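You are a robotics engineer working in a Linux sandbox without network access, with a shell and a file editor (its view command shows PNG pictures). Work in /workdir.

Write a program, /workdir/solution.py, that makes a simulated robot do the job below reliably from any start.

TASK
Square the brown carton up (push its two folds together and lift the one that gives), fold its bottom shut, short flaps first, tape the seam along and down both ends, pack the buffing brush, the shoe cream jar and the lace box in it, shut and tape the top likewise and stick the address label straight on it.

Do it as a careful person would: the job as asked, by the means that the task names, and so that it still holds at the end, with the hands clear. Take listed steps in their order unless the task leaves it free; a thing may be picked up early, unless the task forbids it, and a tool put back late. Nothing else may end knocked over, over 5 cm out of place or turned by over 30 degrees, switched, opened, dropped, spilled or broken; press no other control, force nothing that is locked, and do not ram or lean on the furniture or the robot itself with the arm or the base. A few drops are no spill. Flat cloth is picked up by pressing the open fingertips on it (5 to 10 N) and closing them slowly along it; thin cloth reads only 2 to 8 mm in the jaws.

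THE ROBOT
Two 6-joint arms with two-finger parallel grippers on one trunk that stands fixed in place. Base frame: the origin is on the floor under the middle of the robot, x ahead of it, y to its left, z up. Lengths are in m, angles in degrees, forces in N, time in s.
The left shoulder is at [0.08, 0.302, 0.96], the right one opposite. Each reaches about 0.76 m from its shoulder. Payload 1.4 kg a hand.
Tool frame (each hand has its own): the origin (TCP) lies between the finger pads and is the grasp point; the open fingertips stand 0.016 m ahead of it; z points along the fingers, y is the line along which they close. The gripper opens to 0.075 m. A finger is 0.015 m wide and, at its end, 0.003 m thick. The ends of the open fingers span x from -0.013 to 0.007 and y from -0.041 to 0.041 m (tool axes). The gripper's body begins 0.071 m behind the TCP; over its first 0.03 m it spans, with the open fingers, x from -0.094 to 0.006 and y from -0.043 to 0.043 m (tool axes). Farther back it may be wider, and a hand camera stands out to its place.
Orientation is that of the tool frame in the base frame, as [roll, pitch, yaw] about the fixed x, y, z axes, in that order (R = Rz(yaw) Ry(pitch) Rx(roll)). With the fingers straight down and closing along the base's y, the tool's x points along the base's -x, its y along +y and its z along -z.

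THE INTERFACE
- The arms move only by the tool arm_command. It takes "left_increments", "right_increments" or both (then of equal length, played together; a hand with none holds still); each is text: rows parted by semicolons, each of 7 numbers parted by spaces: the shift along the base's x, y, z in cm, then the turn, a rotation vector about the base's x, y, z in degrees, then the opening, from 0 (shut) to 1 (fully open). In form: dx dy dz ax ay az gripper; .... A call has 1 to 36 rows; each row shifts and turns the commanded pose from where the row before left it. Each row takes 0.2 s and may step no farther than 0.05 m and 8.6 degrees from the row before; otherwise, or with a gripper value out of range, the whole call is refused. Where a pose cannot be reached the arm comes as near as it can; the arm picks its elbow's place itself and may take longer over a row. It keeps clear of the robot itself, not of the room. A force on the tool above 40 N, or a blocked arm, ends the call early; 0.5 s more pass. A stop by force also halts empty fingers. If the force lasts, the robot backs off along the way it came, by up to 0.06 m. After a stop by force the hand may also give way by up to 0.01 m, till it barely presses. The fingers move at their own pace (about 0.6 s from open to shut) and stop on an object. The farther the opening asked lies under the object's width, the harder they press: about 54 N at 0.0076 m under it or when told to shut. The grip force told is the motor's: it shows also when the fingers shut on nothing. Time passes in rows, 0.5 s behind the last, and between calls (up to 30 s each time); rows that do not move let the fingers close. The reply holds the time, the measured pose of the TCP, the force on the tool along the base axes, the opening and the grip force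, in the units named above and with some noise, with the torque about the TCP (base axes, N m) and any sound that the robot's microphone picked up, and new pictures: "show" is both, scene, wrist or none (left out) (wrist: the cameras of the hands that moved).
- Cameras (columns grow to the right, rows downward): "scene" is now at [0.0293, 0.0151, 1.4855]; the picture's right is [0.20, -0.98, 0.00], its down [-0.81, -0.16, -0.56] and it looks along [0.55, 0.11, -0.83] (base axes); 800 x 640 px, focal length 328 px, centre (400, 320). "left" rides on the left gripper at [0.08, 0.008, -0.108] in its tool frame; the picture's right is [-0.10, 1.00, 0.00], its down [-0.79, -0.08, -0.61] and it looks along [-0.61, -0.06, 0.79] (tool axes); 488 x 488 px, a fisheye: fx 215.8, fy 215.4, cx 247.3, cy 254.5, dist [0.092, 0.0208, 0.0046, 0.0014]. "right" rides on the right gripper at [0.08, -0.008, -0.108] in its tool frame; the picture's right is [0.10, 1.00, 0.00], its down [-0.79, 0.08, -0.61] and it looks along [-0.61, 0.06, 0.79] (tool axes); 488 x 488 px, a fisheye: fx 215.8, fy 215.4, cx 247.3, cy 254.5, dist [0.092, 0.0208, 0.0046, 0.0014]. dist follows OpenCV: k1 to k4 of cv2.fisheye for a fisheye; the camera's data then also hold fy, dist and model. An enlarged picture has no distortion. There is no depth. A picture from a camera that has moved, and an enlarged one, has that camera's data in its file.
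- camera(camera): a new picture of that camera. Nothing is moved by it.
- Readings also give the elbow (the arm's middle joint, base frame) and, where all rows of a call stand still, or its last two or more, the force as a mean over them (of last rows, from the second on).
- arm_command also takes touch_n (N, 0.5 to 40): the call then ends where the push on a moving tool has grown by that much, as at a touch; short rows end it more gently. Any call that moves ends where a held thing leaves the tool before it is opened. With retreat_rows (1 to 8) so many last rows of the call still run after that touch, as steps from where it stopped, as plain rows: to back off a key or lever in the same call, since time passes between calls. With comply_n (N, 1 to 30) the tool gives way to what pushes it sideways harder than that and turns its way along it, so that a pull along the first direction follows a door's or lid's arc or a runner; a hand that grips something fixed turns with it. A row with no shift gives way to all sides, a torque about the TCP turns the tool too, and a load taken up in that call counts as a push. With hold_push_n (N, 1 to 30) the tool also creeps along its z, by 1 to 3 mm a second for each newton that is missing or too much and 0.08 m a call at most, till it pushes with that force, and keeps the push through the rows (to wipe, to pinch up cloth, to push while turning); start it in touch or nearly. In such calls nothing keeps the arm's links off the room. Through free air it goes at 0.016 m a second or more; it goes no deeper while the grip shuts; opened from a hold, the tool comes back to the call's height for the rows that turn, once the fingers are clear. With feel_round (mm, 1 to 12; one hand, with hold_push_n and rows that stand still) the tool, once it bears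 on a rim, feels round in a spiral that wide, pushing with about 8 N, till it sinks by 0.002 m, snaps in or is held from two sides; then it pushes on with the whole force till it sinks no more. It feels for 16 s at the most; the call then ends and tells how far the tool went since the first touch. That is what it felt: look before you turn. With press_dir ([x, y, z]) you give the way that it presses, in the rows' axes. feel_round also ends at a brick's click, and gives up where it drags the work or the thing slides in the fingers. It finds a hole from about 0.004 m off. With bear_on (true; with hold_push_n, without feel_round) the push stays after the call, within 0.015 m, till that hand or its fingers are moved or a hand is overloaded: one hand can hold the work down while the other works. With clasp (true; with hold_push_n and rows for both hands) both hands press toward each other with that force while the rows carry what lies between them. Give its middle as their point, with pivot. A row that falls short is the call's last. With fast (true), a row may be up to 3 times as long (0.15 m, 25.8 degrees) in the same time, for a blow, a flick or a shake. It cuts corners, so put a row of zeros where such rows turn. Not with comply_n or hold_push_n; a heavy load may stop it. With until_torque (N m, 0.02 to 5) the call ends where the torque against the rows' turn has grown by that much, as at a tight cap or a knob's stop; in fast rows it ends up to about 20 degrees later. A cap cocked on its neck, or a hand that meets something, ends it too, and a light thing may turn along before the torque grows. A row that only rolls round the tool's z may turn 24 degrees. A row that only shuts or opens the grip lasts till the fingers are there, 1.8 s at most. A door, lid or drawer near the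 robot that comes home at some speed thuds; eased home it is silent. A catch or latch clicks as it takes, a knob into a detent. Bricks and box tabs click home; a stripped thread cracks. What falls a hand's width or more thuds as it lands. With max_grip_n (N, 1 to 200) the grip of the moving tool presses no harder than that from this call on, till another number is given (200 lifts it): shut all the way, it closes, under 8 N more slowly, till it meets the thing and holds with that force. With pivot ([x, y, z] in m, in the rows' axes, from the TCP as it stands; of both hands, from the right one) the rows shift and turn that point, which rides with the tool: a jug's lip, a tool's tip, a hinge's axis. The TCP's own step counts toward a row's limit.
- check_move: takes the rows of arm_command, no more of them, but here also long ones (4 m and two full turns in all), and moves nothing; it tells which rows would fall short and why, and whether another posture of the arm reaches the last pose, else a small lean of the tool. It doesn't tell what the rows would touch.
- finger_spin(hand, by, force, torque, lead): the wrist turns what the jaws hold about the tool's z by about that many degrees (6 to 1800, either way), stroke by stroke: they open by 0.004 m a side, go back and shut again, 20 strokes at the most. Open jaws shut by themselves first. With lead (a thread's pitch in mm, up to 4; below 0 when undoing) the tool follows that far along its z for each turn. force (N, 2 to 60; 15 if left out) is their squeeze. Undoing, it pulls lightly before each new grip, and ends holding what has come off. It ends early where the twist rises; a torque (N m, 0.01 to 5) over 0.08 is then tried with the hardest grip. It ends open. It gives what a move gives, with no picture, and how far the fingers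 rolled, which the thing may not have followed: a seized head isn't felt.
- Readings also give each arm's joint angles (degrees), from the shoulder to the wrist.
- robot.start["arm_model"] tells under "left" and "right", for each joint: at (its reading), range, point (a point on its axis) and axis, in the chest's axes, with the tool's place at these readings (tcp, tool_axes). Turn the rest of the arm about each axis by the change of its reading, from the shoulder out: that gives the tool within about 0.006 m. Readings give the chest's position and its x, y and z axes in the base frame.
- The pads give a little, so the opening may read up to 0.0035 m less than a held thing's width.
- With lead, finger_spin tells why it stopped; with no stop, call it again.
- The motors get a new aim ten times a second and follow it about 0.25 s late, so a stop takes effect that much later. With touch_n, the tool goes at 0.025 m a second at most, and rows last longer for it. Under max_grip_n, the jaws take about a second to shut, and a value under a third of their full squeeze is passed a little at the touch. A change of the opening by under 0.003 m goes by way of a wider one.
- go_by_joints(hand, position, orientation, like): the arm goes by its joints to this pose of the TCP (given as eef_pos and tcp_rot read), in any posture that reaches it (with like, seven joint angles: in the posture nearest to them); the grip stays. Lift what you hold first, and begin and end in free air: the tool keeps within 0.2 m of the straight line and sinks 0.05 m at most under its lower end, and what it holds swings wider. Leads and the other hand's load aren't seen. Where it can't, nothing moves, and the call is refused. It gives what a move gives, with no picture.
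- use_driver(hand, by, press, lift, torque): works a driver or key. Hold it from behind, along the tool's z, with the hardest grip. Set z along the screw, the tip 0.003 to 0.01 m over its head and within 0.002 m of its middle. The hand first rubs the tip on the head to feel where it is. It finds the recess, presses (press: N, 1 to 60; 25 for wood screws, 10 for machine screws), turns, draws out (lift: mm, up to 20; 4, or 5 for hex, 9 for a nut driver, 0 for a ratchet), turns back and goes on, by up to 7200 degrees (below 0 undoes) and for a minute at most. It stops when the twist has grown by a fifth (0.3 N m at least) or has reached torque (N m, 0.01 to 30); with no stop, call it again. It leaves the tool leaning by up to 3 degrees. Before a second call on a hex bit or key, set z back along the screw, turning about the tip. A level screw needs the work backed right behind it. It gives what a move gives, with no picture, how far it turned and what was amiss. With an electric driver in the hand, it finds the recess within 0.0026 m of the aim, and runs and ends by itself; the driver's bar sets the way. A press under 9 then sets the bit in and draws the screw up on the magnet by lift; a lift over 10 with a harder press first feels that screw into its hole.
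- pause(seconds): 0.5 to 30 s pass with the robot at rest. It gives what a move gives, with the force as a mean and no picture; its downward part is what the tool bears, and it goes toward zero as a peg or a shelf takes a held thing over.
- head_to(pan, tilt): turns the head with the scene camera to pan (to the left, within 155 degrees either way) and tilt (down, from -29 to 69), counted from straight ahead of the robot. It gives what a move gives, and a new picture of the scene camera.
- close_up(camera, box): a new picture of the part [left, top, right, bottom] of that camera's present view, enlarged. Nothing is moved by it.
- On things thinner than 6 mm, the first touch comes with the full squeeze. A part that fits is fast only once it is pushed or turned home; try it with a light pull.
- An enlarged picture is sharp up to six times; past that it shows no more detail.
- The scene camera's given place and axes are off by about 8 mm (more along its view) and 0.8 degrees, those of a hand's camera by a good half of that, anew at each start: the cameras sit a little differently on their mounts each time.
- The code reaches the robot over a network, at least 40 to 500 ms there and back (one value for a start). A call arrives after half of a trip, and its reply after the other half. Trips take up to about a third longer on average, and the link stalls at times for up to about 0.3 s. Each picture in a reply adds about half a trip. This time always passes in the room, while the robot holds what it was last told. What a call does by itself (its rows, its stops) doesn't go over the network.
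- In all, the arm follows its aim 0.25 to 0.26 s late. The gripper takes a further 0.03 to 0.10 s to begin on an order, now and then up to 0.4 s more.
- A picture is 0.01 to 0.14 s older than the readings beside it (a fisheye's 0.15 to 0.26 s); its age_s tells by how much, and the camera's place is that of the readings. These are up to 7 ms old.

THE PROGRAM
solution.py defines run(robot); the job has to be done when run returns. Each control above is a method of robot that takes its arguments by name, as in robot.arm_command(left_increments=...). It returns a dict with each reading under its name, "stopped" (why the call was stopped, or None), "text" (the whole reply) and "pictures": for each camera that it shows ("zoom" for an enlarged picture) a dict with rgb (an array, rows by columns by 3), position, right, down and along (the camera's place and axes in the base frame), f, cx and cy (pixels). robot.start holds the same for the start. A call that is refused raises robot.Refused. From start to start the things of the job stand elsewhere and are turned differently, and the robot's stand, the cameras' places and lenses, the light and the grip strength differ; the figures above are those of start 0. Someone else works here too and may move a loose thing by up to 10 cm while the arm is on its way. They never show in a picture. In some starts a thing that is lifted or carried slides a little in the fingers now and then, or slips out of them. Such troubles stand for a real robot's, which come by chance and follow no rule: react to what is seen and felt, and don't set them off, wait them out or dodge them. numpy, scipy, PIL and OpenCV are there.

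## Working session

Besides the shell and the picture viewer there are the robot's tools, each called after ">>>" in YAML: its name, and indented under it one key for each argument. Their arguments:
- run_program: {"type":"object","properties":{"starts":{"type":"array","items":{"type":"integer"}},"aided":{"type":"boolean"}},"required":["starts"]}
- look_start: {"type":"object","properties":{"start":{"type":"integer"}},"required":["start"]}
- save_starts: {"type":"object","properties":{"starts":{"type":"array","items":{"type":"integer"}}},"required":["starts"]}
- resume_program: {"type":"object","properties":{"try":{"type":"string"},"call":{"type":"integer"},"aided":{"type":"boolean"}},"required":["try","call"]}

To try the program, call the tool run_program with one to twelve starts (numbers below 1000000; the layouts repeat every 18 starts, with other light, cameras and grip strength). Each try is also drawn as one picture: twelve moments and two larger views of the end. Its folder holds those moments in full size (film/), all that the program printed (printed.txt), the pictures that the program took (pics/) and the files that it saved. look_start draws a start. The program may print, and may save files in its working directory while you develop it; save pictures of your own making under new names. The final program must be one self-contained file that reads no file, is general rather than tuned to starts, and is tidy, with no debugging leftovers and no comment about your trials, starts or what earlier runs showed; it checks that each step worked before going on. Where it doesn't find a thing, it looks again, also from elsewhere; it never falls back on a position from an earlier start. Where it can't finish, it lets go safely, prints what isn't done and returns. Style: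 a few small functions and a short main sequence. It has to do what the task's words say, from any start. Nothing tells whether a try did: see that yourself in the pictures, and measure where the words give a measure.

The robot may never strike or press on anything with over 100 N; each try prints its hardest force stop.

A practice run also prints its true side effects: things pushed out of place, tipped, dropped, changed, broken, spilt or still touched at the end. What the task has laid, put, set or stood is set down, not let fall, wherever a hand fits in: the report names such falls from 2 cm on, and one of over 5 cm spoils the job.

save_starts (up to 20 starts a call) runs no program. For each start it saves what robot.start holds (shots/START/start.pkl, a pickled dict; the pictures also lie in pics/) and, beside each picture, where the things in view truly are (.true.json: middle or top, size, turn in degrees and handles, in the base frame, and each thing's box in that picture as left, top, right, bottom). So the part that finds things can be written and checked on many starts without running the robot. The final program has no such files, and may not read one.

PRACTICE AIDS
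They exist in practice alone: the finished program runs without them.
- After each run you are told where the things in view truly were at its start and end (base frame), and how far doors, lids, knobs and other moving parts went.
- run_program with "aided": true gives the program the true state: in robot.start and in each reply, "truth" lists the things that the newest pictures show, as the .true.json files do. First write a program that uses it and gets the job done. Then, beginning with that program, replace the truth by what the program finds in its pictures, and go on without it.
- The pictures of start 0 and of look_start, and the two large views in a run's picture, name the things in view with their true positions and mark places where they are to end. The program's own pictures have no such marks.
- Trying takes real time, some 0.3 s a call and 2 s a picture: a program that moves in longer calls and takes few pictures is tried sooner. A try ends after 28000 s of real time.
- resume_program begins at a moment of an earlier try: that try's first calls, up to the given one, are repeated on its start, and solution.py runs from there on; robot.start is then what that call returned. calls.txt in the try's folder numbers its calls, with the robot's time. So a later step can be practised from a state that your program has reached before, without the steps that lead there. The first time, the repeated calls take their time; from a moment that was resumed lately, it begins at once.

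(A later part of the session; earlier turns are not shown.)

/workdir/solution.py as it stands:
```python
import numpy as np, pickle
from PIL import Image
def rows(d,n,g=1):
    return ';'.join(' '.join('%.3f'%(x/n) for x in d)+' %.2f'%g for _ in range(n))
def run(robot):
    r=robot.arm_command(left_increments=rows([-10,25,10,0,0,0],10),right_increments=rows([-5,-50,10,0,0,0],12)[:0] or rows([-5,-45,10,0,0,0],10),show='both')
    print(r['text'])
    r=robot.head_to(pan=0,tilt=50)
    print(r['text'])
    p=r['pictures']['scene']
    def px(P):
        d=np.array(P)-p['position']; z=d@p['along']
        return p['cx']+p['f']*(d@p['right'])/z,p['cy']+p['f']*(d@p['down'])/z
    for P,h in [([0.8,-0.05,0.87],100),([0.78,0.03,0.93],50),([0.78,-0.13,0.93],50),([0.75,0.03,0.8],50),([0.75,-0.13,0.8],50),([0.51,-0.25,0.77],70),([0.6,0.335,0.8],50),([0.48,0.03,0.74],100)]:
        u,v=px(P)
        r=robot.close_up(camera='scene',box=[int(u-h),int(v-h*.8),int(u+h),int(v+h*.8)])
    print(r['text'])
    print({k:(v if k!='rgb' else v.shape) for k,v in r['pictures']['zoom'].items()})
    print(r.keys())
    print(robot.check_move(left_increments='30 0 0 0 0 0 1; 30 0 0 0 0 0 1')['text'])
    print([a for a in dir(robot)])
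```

>>> run_program:
  starts: [8]
  aided: true

```text
start 8: the program ran to its end; ended at 7 s after 11 calls; force stops 0; side effects: none; picture: runs/002_start8/film.png
truly, at the start (base frame, m): buffing brush middle [0.358, 0.298, 0.757], turned 106.0 degrees; brown carton inside top [0.442, 0.11, 0.818], turned -90.0 degrees; shoe cream jar middle [0.493, -0.442, 0.76], turned 90.0 degrees; lace box middle [0.368, 0.456, 0.752], turned -25.0 degrees; address label middle [0.582, 0.335, 0.815], turned -90.0 degrees; brown carton back bottom flap middle [0.398, -0.04, 0.751], turned to 0.0 degrees (shut 90.0, open 0.0); brown carton left bottom flap middle [0.402, 0.145, 0.748], turned to 0.0 degrees (shut 90.0, open 0.0); brown carton back wall middle [0.487, -0.04, 0.751], turned to 178.0 degrees (shut 90.0, open 0.0); brown carton front bottom flap middle [0.398, 0.11, 0.742], turned to 0.0 degrees (shut 90.0, open 0.0); brown carton left wall middle [0.487, 0.145, 0.748], turned to 2.0 degrees (shut 90.0, open 0.0); label feeder middle [0.608, 0.335, 0.777], turned -90.0 degrees; brown carton left top flap middle [0.572, 0.145, 0.748], turned to 0.0 degrees (shut 90.0, open 0.0); brown carton back top flap middle [0.576, -0.04, 0.751], turned to 0.0 degrees (shut 90.0, open 0.0); red tape gun middle [0.511, -0.251, 0.769], turned 10.0 degrees; brown carton front top flap middle [0.576, 0.11, 0.742], turned to 0.0 degrees (shut 90.0, open 0.0)
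truly, at the end (base frame, m): brown carton middle [0.487, 0.11, 0.742], turned -90.0 degrees; buffing brush middle [0.358, 0.298, 0.757], turned 106.0 degrees; brown carton inside top [0.442, 0.11, 0.818], turned -90.0 degrees; shoe cream jar middle [0.493, -0.442, 0.76], turned 90.0 degrees; lace box middle [0.368, 0.456, 0.752], turned -25.0 degrees; address label middle [0.582, 0.335, 0.815], turned -90.0 degrees; red tape gun middle [0.511, -0.251, 0.769], turned 10.0 degrees; brown carton left bottom flap middle [0.402, 0.145, 0.748], turned to 0.0 degrees (shut 90.0, open 0.0); label feeder middle [0.608, 0.335, 0.777], turned -90.0 degrees; brown carton back bottom flap middle [0.398, -0.04, 0.751], turned to 0.0 degrees (shut 90.0, open 0.0); brown carton front bottom flap middle [0.398, 0.11, 0.742], turned to 0.0 degrees (shut 90.0, open 0.0); brown carton left wall middle [0.487, 0.145, 0.748], turned to 2.0 degrees (shut 90.0, open 0.0)
truly, parts that move: brown carton back bottom flap turns from 90 (shut) to 0 (open) degrees: 0 at the start, 0 to 0 on the way, 0 at the end; brown carton left bottom flap turns from 90 (shut) to 0 (open) degrees: 0 at the start, 0 to 0 on the way, 0 at the end; brown carton back wall turns from 90 (shut) to 0 (open) degrees: 178 at the start, 178 to 178 on the way, 178 at the end; brown carton front bottom flap turns from 90 (shut) to 0 (open) degrees: 0 at the start, 0 to 0 on the way, 0 at the end; brown carton left wall turns from 90 (shut) to 0 (open) degrees: 2 at the start, 2 to 2 on the way, 2 at the end; brown carton left top flap turns from 90 (shut) to 0 (open) degrees: 0 at the start, 0 to 0 on the way, 0 at the end; brown carton back top flap turns from 90 (shut) to 0 (open) degrees: 0 at the start, 0 to 0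 on the way, 0 at the end; brown carton front top flap turns from 90 (shut) to 0 (open) degrees: 0 at the start, 0 to 0 on the way, 0 at the end
, 0.3261, 1.221]
left hand out of reach, approached as far as the arm can: row 6 (row 6: joint 4 at its end (1 is at the shoulder); short by 0.029 m and 0.0 degrees)
right_eef_pos: [0.2353, -0.3303, 1.0117]
right_tcp_rot: [-179.3, -0.5, -179.8]
right_ft_force: [1.7, 1.7, -1.0]
right_wrist_torque: [-0.03, -0.07, -0.02]
right_finger_gap: 0.0749
right_grip_force: 0.0
right_joint angles: [-7.3, -10.2, 0.0, 106.8, 83.9, 90.7, -7.5]
right_elbow: [0.0331, -0.2969, 1.22]
left joints allow a turn about the tool's z of: [90.0, -150.0]
right joints allow a turn about the tool's z of: [120.0, -100.0]
chest position: [-0.0002, 0.0, 0.96]
chest axes: [[1.0, 0.0, 0.0], [0.0, 1.0, 0.0], [0.0, 0.0, 1.0]]
head pan, tilt: [3.8, 57.3]
t: 3.6
left_eef_pos: [0.296, 0.4283, 1.0285]
left_tcp_rot: [-179.8, -0.3, 179.6]
left_ft_force: [-0.6, -2.4, -1.6]
left_wrist_torque: [0.08, -0.02, 0.05]
left_finger_gap: 0.0749
left_grip_force: 0.0
left_joint angles: [-24.6, 9.2, 0.0, 83.6, 87.6, 89.9, -25.0]
left_elbow: [0.116, 0.3261, 1.221]
right_eef_pos: [0.2353, -0.3309, 1.0117]
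right_tcp_rot: [-179.3, -0.5, -179.9]
right_ft_force: [0.1, 0.8, -2.0]
right_wrist_torque: [-0.1, -0.04, -0.04]
right_finger_gap: 0.0749
right_grip_force: 0.1
right_joint angles: [-7.5, -10.2, 0.0, 106.7, 83.9, 90.7, -7.6]
right_elbow: [0.033, -0.2961, 1.2201]
chest position: [-0.0002, 0.0, 0.96]
chest axes: [[1.0, 0.0, 0.0], [0.0, 1.0, 0.0], [0.0, 0.0, 1.0]]
head pan, tilt: [-0.1, 50.0]
4.00 times; it has an f, cx and cy of its own
{'position': array([ 3.7800e-02, -1.0000e-04,  1.4941e+00]), 'right': array([-0.0014, -1.    ,  0.    ]), 'down': array([-0.7656,  0.001 , -0.6433]), 'along': array([ 0.6433, -0.0009, -0.7656]), 'f': 1476.3, 'cx': 456.0, 'cy': 72.0, 'age_s': 0.032, 'rgb': (640, 800, 3)}
dict_keys(['stopped', 'text', '4.00 times; it has an f, cx and cy of its own', 'truth', 'pictures'])
left hand would fall short: row 1, 2 (row 1: joint 4 at its end (1 is at the shoulder); short by 0.286 m and 0.0 degrees; no clear posture reaches the last pose from here)
['Refused', '__class__', '__delattr__', '__dict__', '__dir__', '__doc__', '__eq__', '__firstlineno__', '__format__', '__ge__', '__getattr__', '__getattribute__', '__getstate__', '__gt__', '__hash__', '__init__', '__init_subclass__', '__le__', '__lt__', '__module__', '__ne__', '__new__', '__reduce__', '__reduce_ex__', '__repr__', '__setattr__', '__sizeof__', '__static_attributes__', '__str__', '__subclasshook__', '__weakref__', '_answer', '_n', 'start']
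```

```bash
cd /workdir; ls -R runs/002_start8; cat runs/002_start8/calls.txt; head -30 runs/002_start8/printed.txt; python3 -c "
from PIL import Image
import glob
fs=sorted(glob.glob('runs/002_start8/pics/*zoom*.png'))
print(fs)
M=Image.new('RGB',(1600,1280))
for i,f in enumerate(fs[1:5]): M.paste(Image.open(f),((i%2)*800,(i//2)*640))
M.save('v/a.png')
M=Image.new('RGB',(1600,1280))
for i,f in enumerate(fs[:1]+fs[5:]): M.paste(Image.open(f),((i%2)*800,(i//2)*640))
M.save('v/b.png')
"
```

```text
runs/002_start8:
calls.txt
film
film.png
pics
printed.txt
solution.py

runs/002_start8/film:
00_0s.png
01_0s.png
02_2s.png
03_2s.png
04_2s.png
05_2s.png
06_4s.png
07_4s.png
08_4s.png
09_4s.png
10_7s.png
11_7s.png

runs/002_start8/pics:
000_left.json
000_left.png
000_right.json
000_right.png
000_scene.json
000_scene.png
001_left.json
001_left.png
001_right.json
001_right.png
001_scene.json
001_scene.png
002_scene.json
002_scene.png
003_zoom.json
003_zoom.png
004_zoom.json
004_zoom.png
005_zoom.json
005_zoom.png
006_zoom.json
006_zoom.png
007_zoom.json
007_zoom.png
008_zoom.json
008_zoom.png
009_zoom.json
009_zoom.png
010_zoom.json
010_zoom.png
1 1.9 s arm_command
2 3.6 s head_to
3 4.0 s close_up
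4 4.4 s close_up
5 4.7 s close_up
6 5.1 s close_up
7 5.5 s close_up
8 5.9 s close_up
9 6.2 s close_up
10 6.7 s close_up
11 7.1 s check_move
t: 1.9
left_eef_pos: [0.296, 0.4282, 1.0284]
left_tcp_rot: [-179.7, -0.3, 179.6]
left_ft_force: [-1.3, -1.2, -2.2]
left_wrist_torque: [0.03, -0.03, 0.04]
left_finger_gap: 0.0749
left_grip_force: 0.1
left_joint angles: [-24.6, 9.2, 0.0, 83.7, 87.6, 89.9, -25.0]
left_elbow: [0.116, 0.3261, 1.221]
left hand out of reach, approached as far as the arm can: row 6 (row 6: joint 4 at its end (1 is at the shoulder); short by 0.029 m and 0.0 degrees)
right_eef_pos: [0.2353, -0.3303, 1.0117]
right_tcp_rot: [-179.3, -0.5, -179.8]
right_ft_force: [1.7, 1.7, -1.0]
right_wrist_torque: [-0.03, -0.07, -0.02]
right_finger_gap: 0.0749
right_grip_force: 0.0
right_joint angles: [-7.3, -10.2, 0.0, 106.8, 83.9, 90.7, -7.5]
right_elbow: [0.0331, -0.2969, 1.22]
left joints allow a turn about the tool's z of: [90.0, -150.0]
right joints allow a turn about the tool's z of: [120.0, -100.0]
chest position: [-0.0002, 0.0, 0.96]
chest axes: [[1.0, 0.0, 0.0], [0.0, 1.0, 0.0], [0.0, 0.0, 1.0]]
head pan, tilt: [3.8, 57.3]
t: 3.6
left_eef_pos: [0.296, 0.4283, 1.0285]
left_tcp_rot: [-179.8, -0.3, 179.6]
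left_ft_force: [-0.6, -2.4, -1.6]
left_wrist_torque: [0.08, -0.02, 0.05]
left_finger_gap: 0.0749
left_grip_force: 0.0
['runs/002_start8/pics/003_zoom.png', 'runs/002_start8/pics/004_zoom.png', 'runs/002_start8/pics/005_zoom.png', 'runs/002_start8/pics/006_zoom.png', 'runs/002_start8/pics/007_zoom.png', 'runs/002_start8/pics/008_zoom.png', 'runs/002_start8/pics/009_zoom.png', 'runs/002_start8/pics/010_zoom.png']
```

View /workdir/v/a.png

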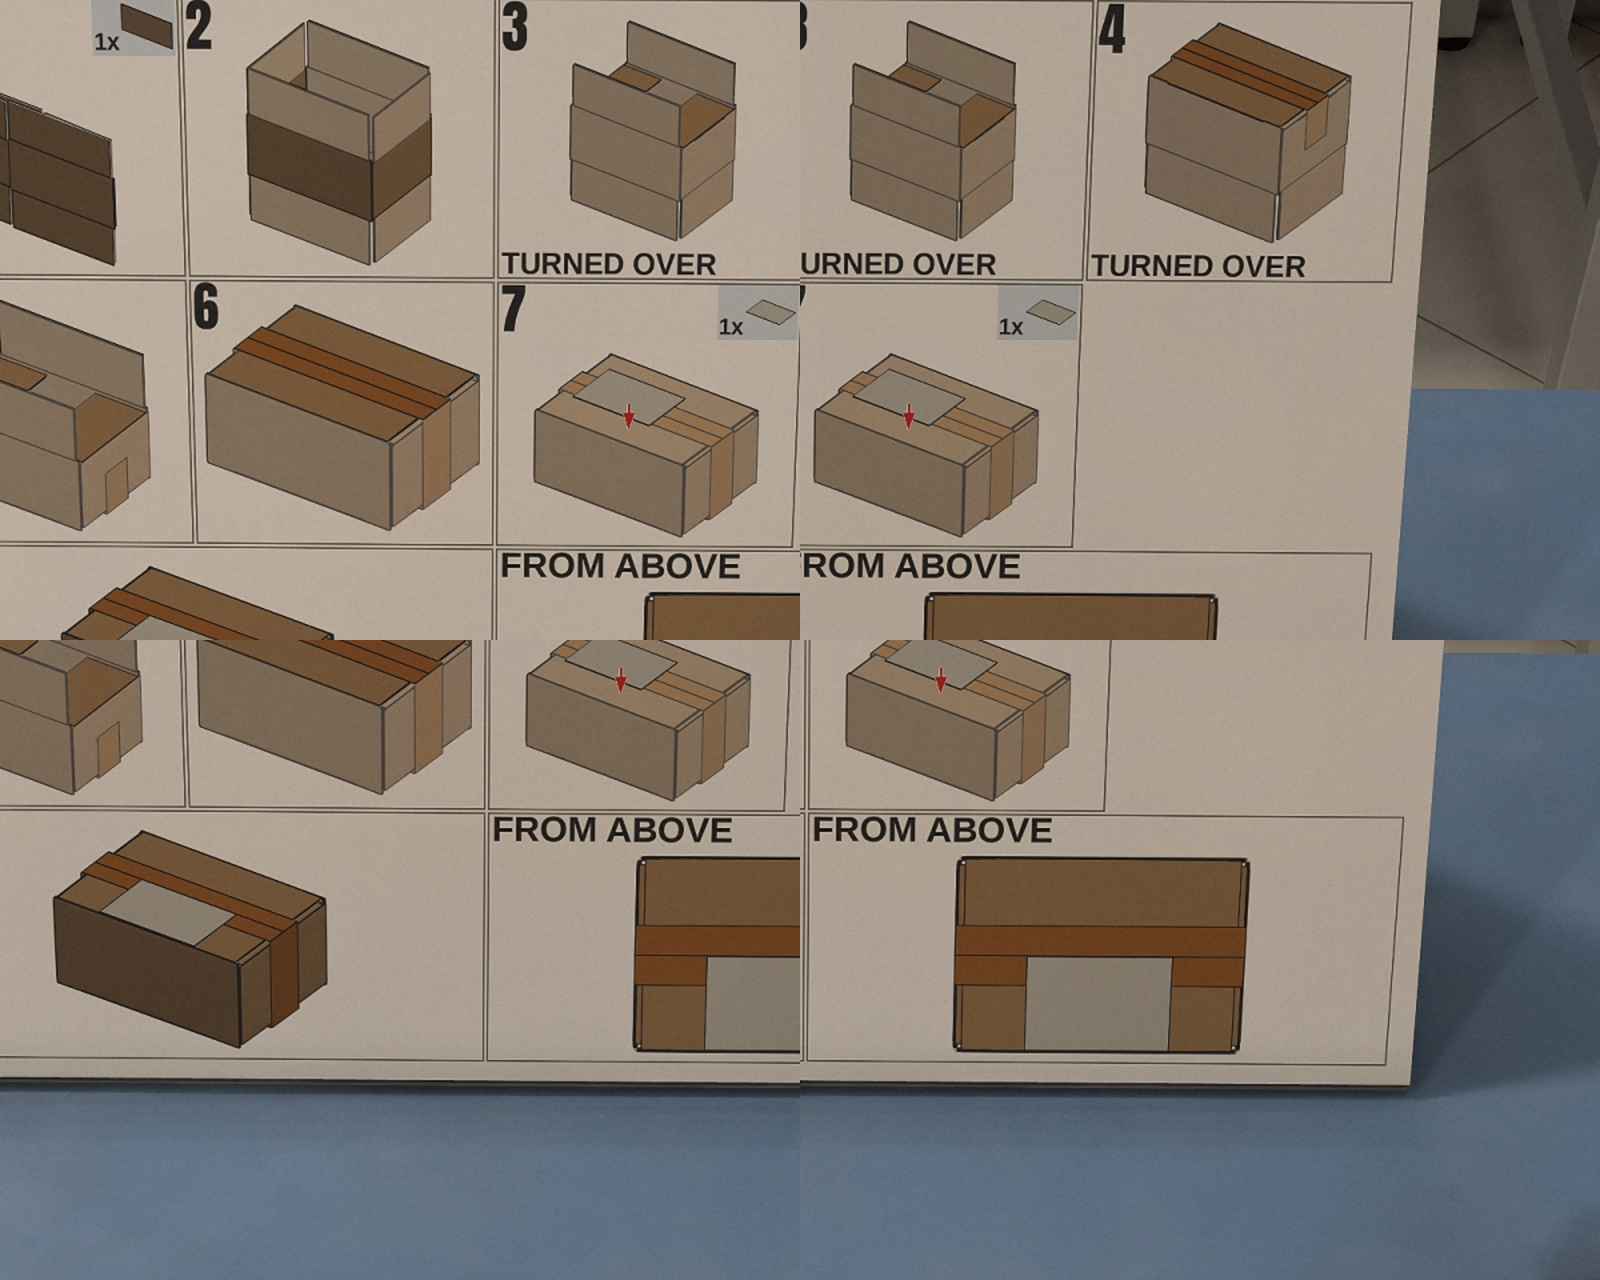

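View /workdir/v/b.png

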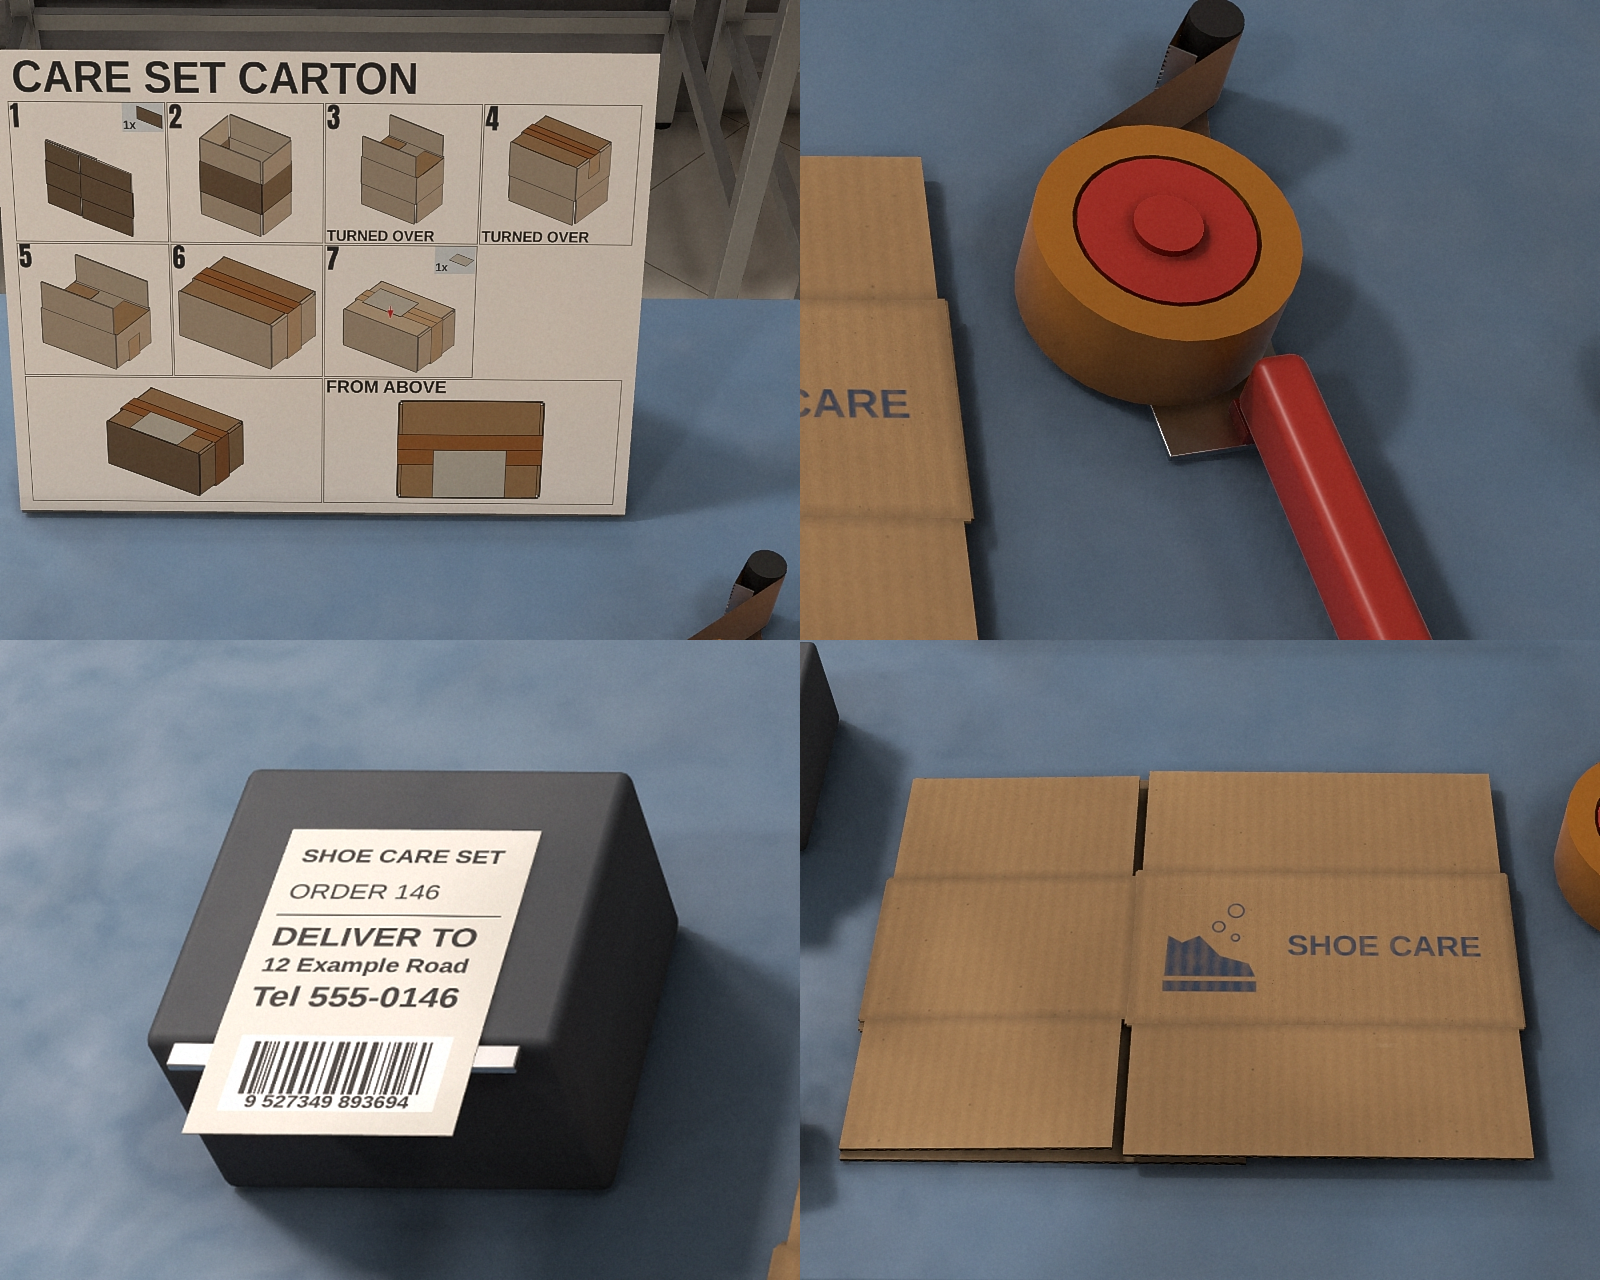

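```bash
cd /workdir; cat > dev/kin0.py <<'E'
import pickle,numpy as np
from scipy.spatial.transform import Rotation as Rot
np.set_printoptions(precision=4,suppress=True,linewidth=150)
for s in [0,1,5,8]:
  st=pickle.load(open(f'shots/{s}/start.pkl','rb'))
  for h in ['left','right']:
    m=st['arm_model'][h]
    P=np.array(m['point']);A=np.array(m['axis']);at=np.array(m['at'])
    ref=np.array([0,0,0,90,0,90,0.])
    R=np.eye(3);t=np.zeros(3);Ps=[];As=[]
    for i in range(7):
        Ps.append(R@P[i]+t);As.append(R@A[i])
        Ri=Rot.from_rotvec(A[i]*np.radians(ref[i]-at[i])).as_matrix()
        t=t+R@(P[i]-Ri@P[i]);R=R@Ri
    if s==0: print(np.c_[Ps,As])
    print(h,R@np.array(m['tcp'])+t,(R@np.array(m['tool_axes']).T).ravel())
E
python3 dev/kin0.py; python3 -c "
import json
for s in [1,4]:
  for c in ['scene','left','right']:
    for t in json.load(open(f'/workdir/shots/{s}/pics/000_{c}.true.json'))['things']:
        if 'carton' in t['name'] and s==4: print(c,t)
" | sort -k2 | cut -c1-330 | awk '{k=$0; sub(/^[a-z]+ /,"",k); sub(/, .box.*/,"",k); if(!(k in s)){s[k]=1; print k}}'
```

```text
[[ 0.06    0.3    -0.0409  0.      0.     -1.    ]
 [ 0.08    0.3     0.      0.      1.      0.    ]
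 [ 0.08    0.3     0.      0.      0.      0.    ]
 [ 0.08    0.3     0.264   0.      1.     -0.    ]
 [ 0.325   0.2999  0.324   0.      1.      0.    ]
 [ 0.3991  0.3     0.3635 -0.      0.      1.    ]
 [ 0.4343  0.3     0.3239 -1.     -0.0001  0.    ]]
left [0.5653 0.3001 0.28  ] [ 0.0001 -0.0001  1.     -0.0001  1.      0.0001 -1.     -0.0001 -0.    ]
[[ 0.06   -0.3    -0.0409  0.      0.      1.    ]
 [ 0.08   -0.3    -0.      0.0001  1.      0.    ]
 [ 0.08   -0.3    -0.      0.      0.      0.    ]
 [ 0.08   -0.3     0.264   0.0001  1.     -0.    ]
 [ 0.325  -0.3     0.324   0.0001  1.     -0.    ]
 [ 0.399  -0.3     0.3636 -0.0001  0.     -1.    ]
 [ 0.4343 -0.3001  0.324   1.     -0.     -0.0001]]
right [ 0.5653 -0.3     0.2799] [-0.0002  0.0001  1.      0.0001  1.     -0.     -1.      0.0001 -0.0001]
left [0.5653 0.3    0.2799] [-0.0002 -0.      1.     -0.      1.      0.     -1.     -0.     -0.0001]
right [ 0.5654 -0.2999  0.28  ] [-0.0001 -0.      1.      0.0001  1.      0.     -1.      0.0001 -0.0001]
left [0.5653 0.3    0.2799] [ 0.0001  0.0001  1.      0.      1.     -0.0001 -1.     -0.      0.    ]
right [ 0.5653 -0.3     0.28  ] [-0.      0.0001  1.      0.0001  1.     -0.0001 -1.      0.0001 -0.0001]
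left [0.5653 0.3    0.28  ] [-0.0002 -0.0001  1.     -0.0001  1.      0.     -1.     -0.0001 -0.0002]
right [ 0.5653 -0.3     0.28  ] [-0.0001 -0.      1.      0.      1.      0.0001 -1.      0.     -0.0001]
{'name': 'brown carton back bottom flap', 'centre': [0.298, -0.04, 0.751], 'handles': [[0.268, -0.076, 0.751]], 'moves': 'turns', 'axis': [0.0, -1.0, 0.0], 'pivot': [0.336, -0.04, 0.751], 'now': 0.0, 'shut_open': [90.0, 0.0]
{'name': 'brown carton back top flap', 'centre': [0.476, -0.04, 0.751], 'handles': [[0.506, -0.04, 0.751]], 'moves': 'turns', 'axis': [0.0, 1.0, 0.0], 'pivot': [0.438, -0.04, 0.751], 'now': 0.0, 'shut_open': [90.0, 0.0]
{'name': 'brown carton back wall', 'centre': [0.387, -0.04, 0.751], 'moves': 'turns', 'axis': [-1.0, 0.0, 0.0], 'pivot': [0.387, -0.15, 0.749], 'now': 178.0, 'shut_open': [90.0, 0.0]
{'name': 'brown carton front bottom flap', 'centre': [0.298, 0.11, 0.742], 'handles': [[0.268, 0.146, 0.742]], 'moves': 'turns', 'axis': [0.0, 1.0, 0.0], 'pivot': [0.336, 0.11, 0.742], 'now': 0.0, 'shut_open': [90.0, 0.0]
{'name': 'brown carton front top flap', 'centre': [0.476, 0.11, 0.742], 'handles': [[0.506, 0.11, 0.742]], 'moves': 'turns', 'axis': [0.0, -1.0, 0.0], 'pivot': [0.438, 0.11, 0.742], 'now': 0.0, 'shut_open': [90.0, 0.0]
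{'name': 'brown carton inside', 'top': [0.342, 0.11, 0.818], 'size': [0.208, 0.138], 'yaw': -90.0}
{'name': 'brown carton left bottom flap', 'centre': [0.302, 0.145, 0.748], 'handles': [[0.272, 0.121, 0.749]], 'moves': 'turns', 'axis': [0.0, -1.0, 0.03], 'pivot': [0.34, 0.145, 0.748], 'now': 0.0, 'shut_open': [90.0, 0.0]
{'name': 'brown carton left top flap', 'centre': [0.472, 0.145, 0.748], 'handles': [[0.502, 0.145, 0.748]], 'moves': 'turns', 'axis': [0.0, 1.0, -0.03], 'pivot': [0.434, 0.145, 0.748], 'now': 0.0, 'shut_open': [90.0, 0.0]
{'name': 'brown carton left wall', 'centre': [0.387, 0.145, 0.748], 'moves': 'turns', 'axis': [-1.0, 0.0, 0.0], 'pivot': [0.387, 0.07, 0.749], 'now': 2.0, 'shut_open': [90.0, 0.0]
{'name': 'brown carton', 'centre': [0.387, 0.11, 0.742], 'size': [0.22, 0.101, 0.004], 'yaw': -90.0, 'tilt': 0, 'foot_top_z': [0.74, 0.743]
{'name': 'brown carton', 'centre': [0.387, 0.11, 0.742], 'size': [0.22, 0.101, 0.004], 'yaw': -90.0, 'tilt': 0, 'foot_top_z': [0.74, 0.743]}
```

View /workdir/runs/002_start8/film.png

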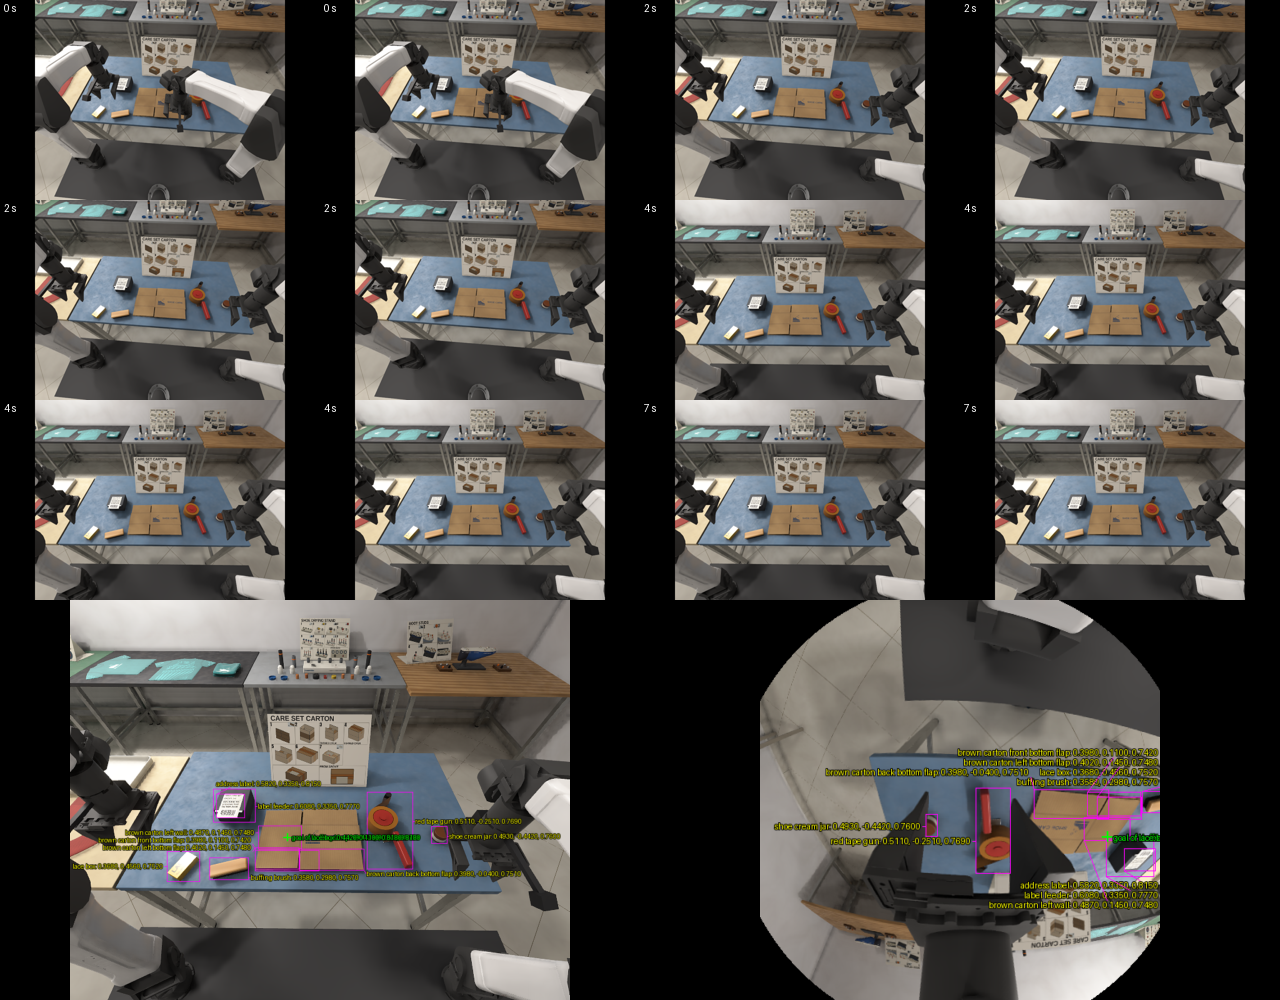

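```bash
cd /workdir; cat > dev/lib.py <<'E'
import numpy as np, cv2
from scipy.spatial.transform import Rotation as Rot
np.set_printoptions(precision=4,suppress=True,linewidth=170)
A=lambda *v: np.array(v if len(v)>1 else v[0],float)
X,Y,Z=np.eye(3)
TABLE=0.74
SIDE={'left':1,'right':-1}
LIM=np.array([[-148,173],[-88,118],[2,175],[-88,88],[2,178],[-118,118.]])
def unit(v):
    v=np.array(v,float); return v/np.linalg.norm(v)
def rot(axis,deg): return Rot.from_rotvec(unit(axis)*np.radians(deg)).as_matrix()
def frame(z,x=None,y=None):
    z=unit(z)
    if x is None: x=np.cross(y,z)
    x=unit(x-z*np.dot(x,z)); return np.column_stack([x,np.cross(z,x),z])
DOWN=frame(-Z,-X)
def ik(hand,p,R):
    s=SIDE[hand]
    w=p-0.1663*R[:,2]-0.044*R[:,0]-A(0.06,0.3*s,0.96)
    az=np.arctan2(w[1],w[0]); e=A(np.cos(az),np.sin(az),0); n=np.cross(Z,e)
    z=R[:,2]; pitch=np.arctan2(-z[2],z@e); yaw=np.arcsin(np.clip(z@n,-1,1))
    r=w@e-0.02-0.074*np.cos(pitch); h=w[2]+0.074*np.sin(pitch)
    a,b=0.264,np.hypot(0.245,0.06); d=np.hypot(r,h)
    c=(d*d-a*a-b*b)/(2*a*b)
    if abs(c)>1: return None
    bend=np.arccos(c)
    j2=np.arctan2(r,h)-np.arctan2(b*np.sin(bend),a+b*np.cos(bend))
    j4=bend+np.arctan2(0.06,0.245)
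    j5=pitch-j2-(j4-np.pi/2)
    down=-(np.sin(pitch)*e+np.cos(pitch)*Z)
    roll=np.arctan2(np.cross(down,R[:,0])@z,down@R[:,0])
    return np.degrees([-s*az,j2,j4,j5,np.pi/2+s*yaw,-s*roll])
def margin(hand,p,R):
    q=ik(hand,p,R)
    if q is None: return -99
    m=np.minimum(q-LIM[:,0],LIM[:,1]-q); m[2]=min(q[2]-22,175-q[2])
    return m.min()
def pose_of(r,h): return A(r[h+'_eef_pos']),Rot.from_euler('xyz',r[h+'_tcp_rot'],degrees=True).as_matrix()
def ang(R1,R2): return np.degrees(Rot.from_matrix(R1@R2.T).as_rotvec())
class Bot:
    def __init__(s,robot):
        s.robot=robot; s.r=robot.start; s.cmd={}; s.grip={}; s.truth={}
        if 'left_eef_pos' not in s.r: s.r=robot.pause(seconds=0.5)
        for h in SIDE:
            s.cmd[h]=pose_of(s.r,h); g=s.r[h+'_finger_gap']/0.075
            s.grip[h]=0 if s.r[h+'_grip_force']>5 else min(1,g)
        s.note(robot.start)
    def note(s,r):
        for t in r.get('truth',[]) or []: s.truth[t['name'].replace('brown carton ','')]=t
    def pose(s,h): return pose_of(s.r,h)
    def force(s,h): return A(s.r[h+'_ft_force'])
    def move(s,left=None,right=None,v=0.15,w=35,**kw):
        """each: list of (p,R,grip) with None for unchanged; waypoints of two hands are paired"""
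        paths={h:p for h,p in (('left',left),('right',right)) if p}
        n=max(map(len,paths.values())); seq={h:[] for h in paths}
        cur={h:(*s.cmd[h],s.grip[h]) for h in paths}
        for i in range(n):
            goal={}; k=1
            for h,path in paths.items():
                wp=tuple(path[i]) if i<len(path) else ()
                wp=wp+(None,)*(3-len(wp))
                goal[h]=tuple(c if x is None else x for c,x in zip(cur[h],wp))
                k=max(k,np.linalg.norm(goal[h][0]-cur[h][0])/(0.2*v),np.linalg.norm(ang(goal[h][1],cur[h][1]))/(0.2*w))
            k=int(np.ceil(k-1e-6))
            for h in paths:
                (p0,R0,g0),(p1,R1,g1)=cur[h],goal[h]; rv=np.radians(ang(R1,R0))
                for j in range(1,k+1): seq[h].append((p0+(p1-p0)*j/k,Rot.from_rotvec(rv*j/k).as_matrix()@R0,g0+(g1-g0)*j/k))
            cur=goal
        N=len(next(iter(seq.values())))
        show=kw.pop('show','none')
        for h in paths:
            ms=[margin(h,p,R) for p,R,g in seq[h]]
            if min(ms)<0:
                i=int(np.argmin(ms)); print('!! IK',h,i,N,seq[h][i][0],ik(h,*seq[h][i][:2]))
        for a in range(0,N,36):
            args={}
            for h in paths:
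                rows=[]
                for p,R,g in seq[h][a:a+36]:
                    rows.append(' '.join('%.4f'%x for x in (*(100*(p-s.cmd[h][0])),*ang(R,s.cmd[h][1]),g)))
                    s.cmd[h]=(p,R); s.grip[h]=g
                args[h+'_increments']=';'.join(rows)
            s.r=s.robot.arm_command(**args,show=show if a+36>=N else 'none',**kw); s.note(s.r)
            extra=[l for l in s.r['text'].split('\n') if not any(l.startswith(k) for k in ('t:','left_','right_','chest','head pan','left joints','right joints'))]
            if extra: print('   >>',s.r['stopped'],extra)
            if s.r['stopped'] or 'out of reach' in s.r['text']:
                for h in paths: s.cmd[h]=s.pose(h)
                return False
        return True
    def rep(s,tag='',hands=SIDE):
        for h in hands:
            p,R=s.pose(h)
            print('%-8s t%.0f %s'%(tag,s.r['t'],h[0]),p,'err',np.round((p-s.cmd[h][0])*1000,1),np.round(ang(R,s.cmd[h][1]),1),'F',s.force(h),'gap',s.r[h+'_finger_gap'],s.r[h+'_grip_force'])
    def cam(s,c='scene'):
        r=s.robot.camera(camera=c); s.note(r); s.last=r['pictures'][c]; return s.last
    def zoom(s,c,P,half,pic=None):
        pic=pic or s.cam(c); u,v=project(pic,P); H,W=pic['rgb'].shape[:2]; hv=half*H/W
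        u=np.clip(u,half,W-half); v=np.clip(v,hv,H-hv)
        r=s.robot.close_up(camera=c,box=[int(u-half),int(v-hv),int(u+half),int(v+hv)]); s.note(r); return r['pictures']['zoom']
    def carton(s,tag=''):
        T=s.truth; c=T.get('brown carton',{})
        print(tag,'carton',c.get('centre'),c.get('yaw'),c.get('tilt'),{''.join(w[0] for w in k.split()) if 'back' not in k else 'K'+''.join(w[0] for w in k.split()[1:]):t['now'] for k,t in sorted(T.items()) if 'now' in t})
def project(pic,P):
    d=np.asarray(P,float)-pic['position']; x,y,z=d@pic['right'],d@pic['down'],d@pic['along']
    if 'dist' in pic:
        r=np.hypot(x,y)+1e-12; t=np.arctan2(r,z); k=pic['dist']; td=t*(1+k[0]*t**2+k[1]*t**4+k[2]*t**6+k[3]*t**8)
        return np.stack([pic['cx']+pic['f']*td*x/r,pic['cy']+pic['fy']*td*y/r],-1)
    return np.stack([pic['cx']+pic['f']*x/z,pic['cy']+pic['f']*y/z],-1)
E
cat > dev/mk.sh <<'E'
#!/bin/bash
# builds solution.py from the library and an experiment read from stdin
cat /workdir/dev/lib.py - > /workdir/solution.py; python3 -m py_compile /workdir/solution.py
E
chmod +x dev/mk.sh
cat > dev/mont.py <<'E'
import sys,glob,re
from PIL import Image,ImageDraw
# mont.py RUN pattern cols width [from] [to]
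run=sorted(glob.glob('/workdir/runs/%s*'%sys.argv[1]))[-1] if sys.argv[1]!='-' else sorted(glob.glob('/workdir/runs/*'),key=lambda s:int(s.split('/')[-1].split('_')[0]))[-1]
fs=sorted((f for f in glob.glob(run+'/pics/*.png') if re.search(sys.argv[2],f.split('/')[-1])),key=lambda f:int(f.split('/')[-1].split('_')[0]))
cols=int(sys.argv[3]);w=int(sys.argv[4])
a=int(sys.argv[5]) if len(sys.argv)>5 else 0; b=int(sys.argv[6]) if len(sys.argv)>6 else None
fs=fs[a:b]
ims=[Image.open(f).convert('RGB') for f in fs]; ims=[i.resize((w,i.height*w//i.width),Image.LANCZOS) for i in ims]
h=max(i.height for i in ims)
M=Image.new('RGB',(cols*w,h*((len(ims)+cols-1)//cols)))
for i,(im,f) in enumerate(zip(ims,fs)):
    ImageDraw.Draw(im).text((3,3),f.split('/')[-1][:-4],fill=(255,255,0)); M.paste(im,((i%cols)*w,(i//cols)*h))
M.save('/workdir/v/m.png'); print(run,len(fs),M.size)
E
python3 - <<'E'
import sys,pickle; sys.path.insert(0,'/workdir/dev')
from lib import *
for s in [0,3]:
    st=pickle.load(open(f'/workdir/shots/{s}/start.pkl','rb'))
    for h in SIDE: print(ik(h,*pose_of(st,h)),st[h+'_joint angles'])
E
dev/mk.sh <<'E'
def run(robot):
    import os,time
    print(os.getcwd(), os.listdir('.'))
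    b=Bot(robot); b.rep('start')
    b.move(left=[(A(.3,.4,.98),DOWN)],right=[(A(.35,-.25,.98),DOWN)]); b.rep('a')
    for i in range(3):
        b.move(right=[(None,)]); b.rep('zero',['right'])
    for i in range(3):
        b.move(right=[(A(.35,-.25,.97),)]); b.rep('dn',['right'])
        b.move(right=[(A(.35,-.25,.98),)]); b.rep('up',['right'])
    # look at the gun
    g=A(b.truth['red tape gun']['centre']); nose=g+A(.12,.02,0)
    def look(eye,at,up):
        al=unit(at-eye); 
        # camera axes in the tool frame
        C=np.column_stack([A(.1,1,0),A(-.79,.08,-.61),A(-.61,.06,.79)])
        W=frame(al,y=-up if False else up)
        R=Rot.from_matrix(W@np.linalg.inv(C)).as_matrix()
        return eye-R@A(.08,-.008,-.108),R
    p=A(.56,-.25,.86); R=rot(Y,-15)@DOWN
    b.move(right=[(p,R,1)]); b.rep('g1',['right']); print(ik('right',*b.pose('right')),b.r['right_joint angles'])
    pic=b.cam('right'); b.zoom('right',nose,50,pic)
    p=A(.60,-.33,.83); R=rot(X,25)@rot(Y,-30)@DOWN
    b.move(right=[(p,R,1)]); b.rep('g2',['right']); print(ik('right',*b.pose('right')),b.r['right_joint angles'])
    pic=b.cam('right'); b.zoom('right',nose,60,pic)
    b.move(right=[(A(.4,-.4,.95),DOWN,1)])
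    p=A(.62,-.08,.86); R=rot(Z,-50)@rot(Y,-60)@DOWN
    b.move(left=[(A(.45,.15,.98),R),(p,R,1)]); b.rep('g3',['left']); print(ik('left',*b.pose('left')),b.r['left_joint angles'])
    pic=b.cam('left'); b.zoom('left',nose,50,pic)
    pic=b.cam(); b.zoom('scene',nose,34,pic); b.zoom('scene',b.pose('left')[0],70,pic)
E
```

```text
[ -6.9137   8.0645 101.6398  70.1311  90.4826  -7.5139] [-6.9, 8.2, 0.0, 101.5, 70.1, 90.4, -7.5]
[45.6902 19.9839 86.3025 73.2864 89.5786 45.3918] [45.7, 19.9, 0.0, 86.4, 73.2, 89.5, 45.4]
[-45.3937   4.6049  90.2904  84.6085  90.777  -45.0986] [-45.5, 4.6, 0.0, 90.3, 84.6, 90.8, -45.2]
[44.1517 16.8939 90.5278 72.2206 90.205  43.8508] [44.1, 16.9, 0.0, 90.6, 72.2, 90.2, 43.8]
```

>>> run_program:
  starts: [8]
  aided: true

```text
start 8: the program ran to its end; ended at 27 s after 23 calls; force stops 0; side effects: none; picture: runs/003_start8/film.png
truly, at the start (base frame, m): buffing brush middle [0.358, 0.298, 0.757], turned 106.0 degrees; brown carton inside top [0.442, 0.11, 0.818], turned -90.0 degrees; shoe cream jar middle [0.493, -0.442, 0.76], turned 90.0 degrees; lace box middle [0.368, 0.456, 0.752], turned -25.0 degrees; address label middle [0.582, 0.335, 0.815], turned -90.0 degrees; brown carton back bottom flap middle [0.398, -0.04, 0.751], turned to 0.0 degrees (shut 90.0, open 0.0); brown carton left bottom flap middle [0.402, 0.145, 0.748], turned to 0.0 degrees (shut 90.0, open 0.0); brown carton back wall middle [0.487, -0.04, 0.751], turned to 178.0 degrees (shut 90.0, open 0.0); brown carton front bottom flap middle [0.398, 0.11, 0.742], turned to 0.0 degrees (shut 90.0, open 0.0); brown carton left wall middle [0.487, 0.145, 0.748], turned to 2.0 degrees (shut 90.0, open 0.0); label feeder middle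 [0.608, 0.335, 0.777], turned -90.0 degrees; brown carton left top flap middle [0.572, 0.145, 0.748], turned to 0.0 degrees (shut 90.0, open 0.0); brown carton back top flap middle [0.576, -0.04, 0.751], turned to 0.0 degrees (shut 90.0, open 0.0); red tape gun middle [0.511, -0.251, 0.769], turned 10.0 degrees; brown carton front top flap middle [0.576, 0.11, 0.742], turned to 0.0 degrees (shut 90.0, open 0.0)
truly, at the end (base frame, m): buffing brush middle [0.358, 0.298, 0.757], turned 106.0 degrees; brown carton inside top [0.442, 0.11, 0.818], turned -90.0 degrees; shoe cream jar middle [0.493, -0.442, 0.76], turned 90.0 degrees; lace box middle [0.368, 0.456, 0.752], turned -25.0 degrees; address label middle [0.582, 0.335, 0.815], turned -90.0 degrees; brown carton back top flap middle [0.576, -0.04, 0.751], turned to 0.0 degrees (shut 90.0, open 0.0); brown carton back wall middle [0.487, -0.04, 0.751], turned to 178.0 degrees (shut 90.0, open 0.0); brown carton right wall middle [0.487, -0.075, 0.744], turned to 2.0 degrees (shut 90.0, open 0.0); red tape gun middle [0.511, -0.251, 0.769], turned 10.0 degrees; brown carton front top flap middle [0.576, 0.11, 0.742], turned to 0.0 degrees (shut 90.0, open 0.0); leaflet middle [0.846, 0.005, 0.873], turned -90.0 degrees; brown carton right bottom flap middle [0.402, -0.075, 0.744], turned to -0.0 degrees (shut 90.0, open 0.0); brown carton back bottom flap middle [0.398, -0.04, 0.751], turned to 0.0 degrees (shut 90.0, open 0.0); brown carton left top flap middle [0.572, 0.145, 0.748], turned to 0.0 degrees (shut 90.0, open 0.0); brown carton left wall middle [0.487, 0.145, 0.748], turned to 2.0 degrees (shut 90.0, open 0.0); brown carton front bottom flap middle [0.398, 0.11, 0.742], turned to 0.0 degrees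 (shut 90.0, open 0.0)
truly, parts that move: brown carton back bottom flap turns from 90 (shut) to 0 (open) degrees: 0 at the start, 0 to 0 on the way, 0 at the end; brown carton left bottom flap turns from 90 (shut) to 0 (open) degrees: 0 at the start, 0 to 0 on the way, 0 at the end; brown carton back wall turns from 90 (shut) to 0 (open) degrees: 178 at the start, 178 to 178 on the way, 178 at the end; brown carton front bottom flap turns from 90 (shut) to 0 (open) degrees: 0 at the start, 0 to 0 on the way, 0 at the end; brown carton left wall turns from 90 (shut) to 0 (open) degrees: 2 at the start, 2 to 2 on the way, 2 at the end; brown carton left top flap turns from 90 (shut) to 0 (open) degrees: 0 at the start, 0 to 0 on the way, 0 at the end; brown carton back top flap turns from 90 (shut) to 0 (open) degrees: 0 at the start, 0 to 0 on the way, 0 at the end; brown carton front top flap turns from 90 (shut) to 0 (open) degrees: 0 at the start, 0 to 0 on the way, 0 at the end
/workdir/runs/003_start8 ['.link', 'solution.py', 'printed.txt', 'pics']
start    t0 l [0.3469 0.3026 0.9841] err [0. 0. 0.] [0. 0. 0.] F [ 0.3 -0.4 -0.2] gap 0.0749 0.1
start    t0 r [ 0.2669 -0.0607  0.956 ] err [0. 0. 0.] [0. 0. 0.] F [-0.1 -0.2 -0.8] gap 0.0749 0.1
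a        t2 l [0.3003 0.399  0.9784] err [ 0.3 -1.  -1.6] [-0.3  0.4  0. ] F [ 1.6 -0.6  0.4] gap 0.0749 0.1
a        t2 r [ 0.3474 -0.2497  0.9802] err [-2.6  0.3  0.2] [-0.6 -0.5  0.1] F [-5.5  1.2 -3. ] gap 0.0749 0.0
zero     t3 r [ 0.3479 -0.2499  0.9798] err [-2.1  0.1 -0.2] [-0.6 -0.4  0.1] F [-3.7  0.6 -1.4] gap 0.0749 0.1
zero     t4 r [ 0.3479 -0.2499  0.9796] err [-2.1  0.1 -0.4] [-0.6 -0.4  0.1] F [-2.7  0.7 -1.7] gap 0.0749 0.1
zero     t5 r [ 0.3479 -0.25    0.9797] err [-2.1  0.  -0.3] [-0.6 -0.4  0.1] F [-3.5  0.  -1.2] gap 0.0749 0.0
dn       t6 r [ 0.3509 -0.2496  0.9745] err [0.9 0.4 4.5] [-0.5 -1.   0.1] F [-0.4  0.   2.4] gap 0.0749 0.1
up       t7 r [ 0.3476 -0.2502  0.9793] err [-2.4 -0.2 -0.7] [-0.6 -0.2  0.1] F [-2.5  0.9 -1.1] gap 0.0749 0.0
dn       t8 r [ 0.35   -0.2497  0.9738] err [0.  0.3 3.8] [-0.5 -0.8  0.1] F [1.3 0.4 1.3] gap 0.0749 0.2
up       t9 r [ 0.3479 -0.2501  0.9792] err [-2.1 -0.1 -0.8] [-0.6 -0.2  0.2] F [-5.2 -1.4 -3.5] gap 0.0749 0.0
dn       t10 r [ 0.3507 -0.2503  0.974 ] err [ 0.7 -0.3  4. ] [-0.5 -0.8  0.2] F [1.  0.  1.9] gap 0.0749 0.2
up       t11 r [ 0.3483 -0.2507  0.9796] err [-1.7 -0.7 -0.4] [-0.6 -0.2  0.2] F [-1.7  0.7 -1.5] gap 0.0749 0.1
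g1       t13 r [ 0.5556 -0.2456  0.8642] err [-4.4  4.4  4.2] [0.2 0.5 0.3] F [-8.8 -0.3 -1.4] gap 0.0749 0.2
[ 6.1862 52.3845 54.3886 58.7825 91.2973  5.7963] [6.2, 52.4, 0.0, 54.5, 58.7, 91.3, 5.8]
g2       t16 r [ 0.6035 -0.3286  0.8411] err [ 3.5  1.4 11.1] [-0.8 -1.1 -0.2] F [ 1.6 -1.1  1.2] gap 0.0749 0.0
[-11.0223  51.2335  68.4381  30.9731  63.5412   2.5375] [-11.0, 51.2, 0.0, 68.5, 31.0, 63.5, 2.5]
g3       t25 l [ 0.6196 -0.0779  0.8668] err [-0.4  2.1  6.8] [-0.1 -0.8 -0.3] F [-10.2   5.2   0. ] gap 0.0749 0.1
[ 30.5829  60.7002  57.8732   2.2826  73.1311 -10.4553] [30.6, 60.7, 0.0, 57.9, 2.3, 73.1, -10.5]
```

```bash
cd /workdir; python3 dev/mont.py - 'zoom|00[1-9]_(right)' 3 600
```

```text
/workdir/runs/003_start8 5 (1800, 1200)
```

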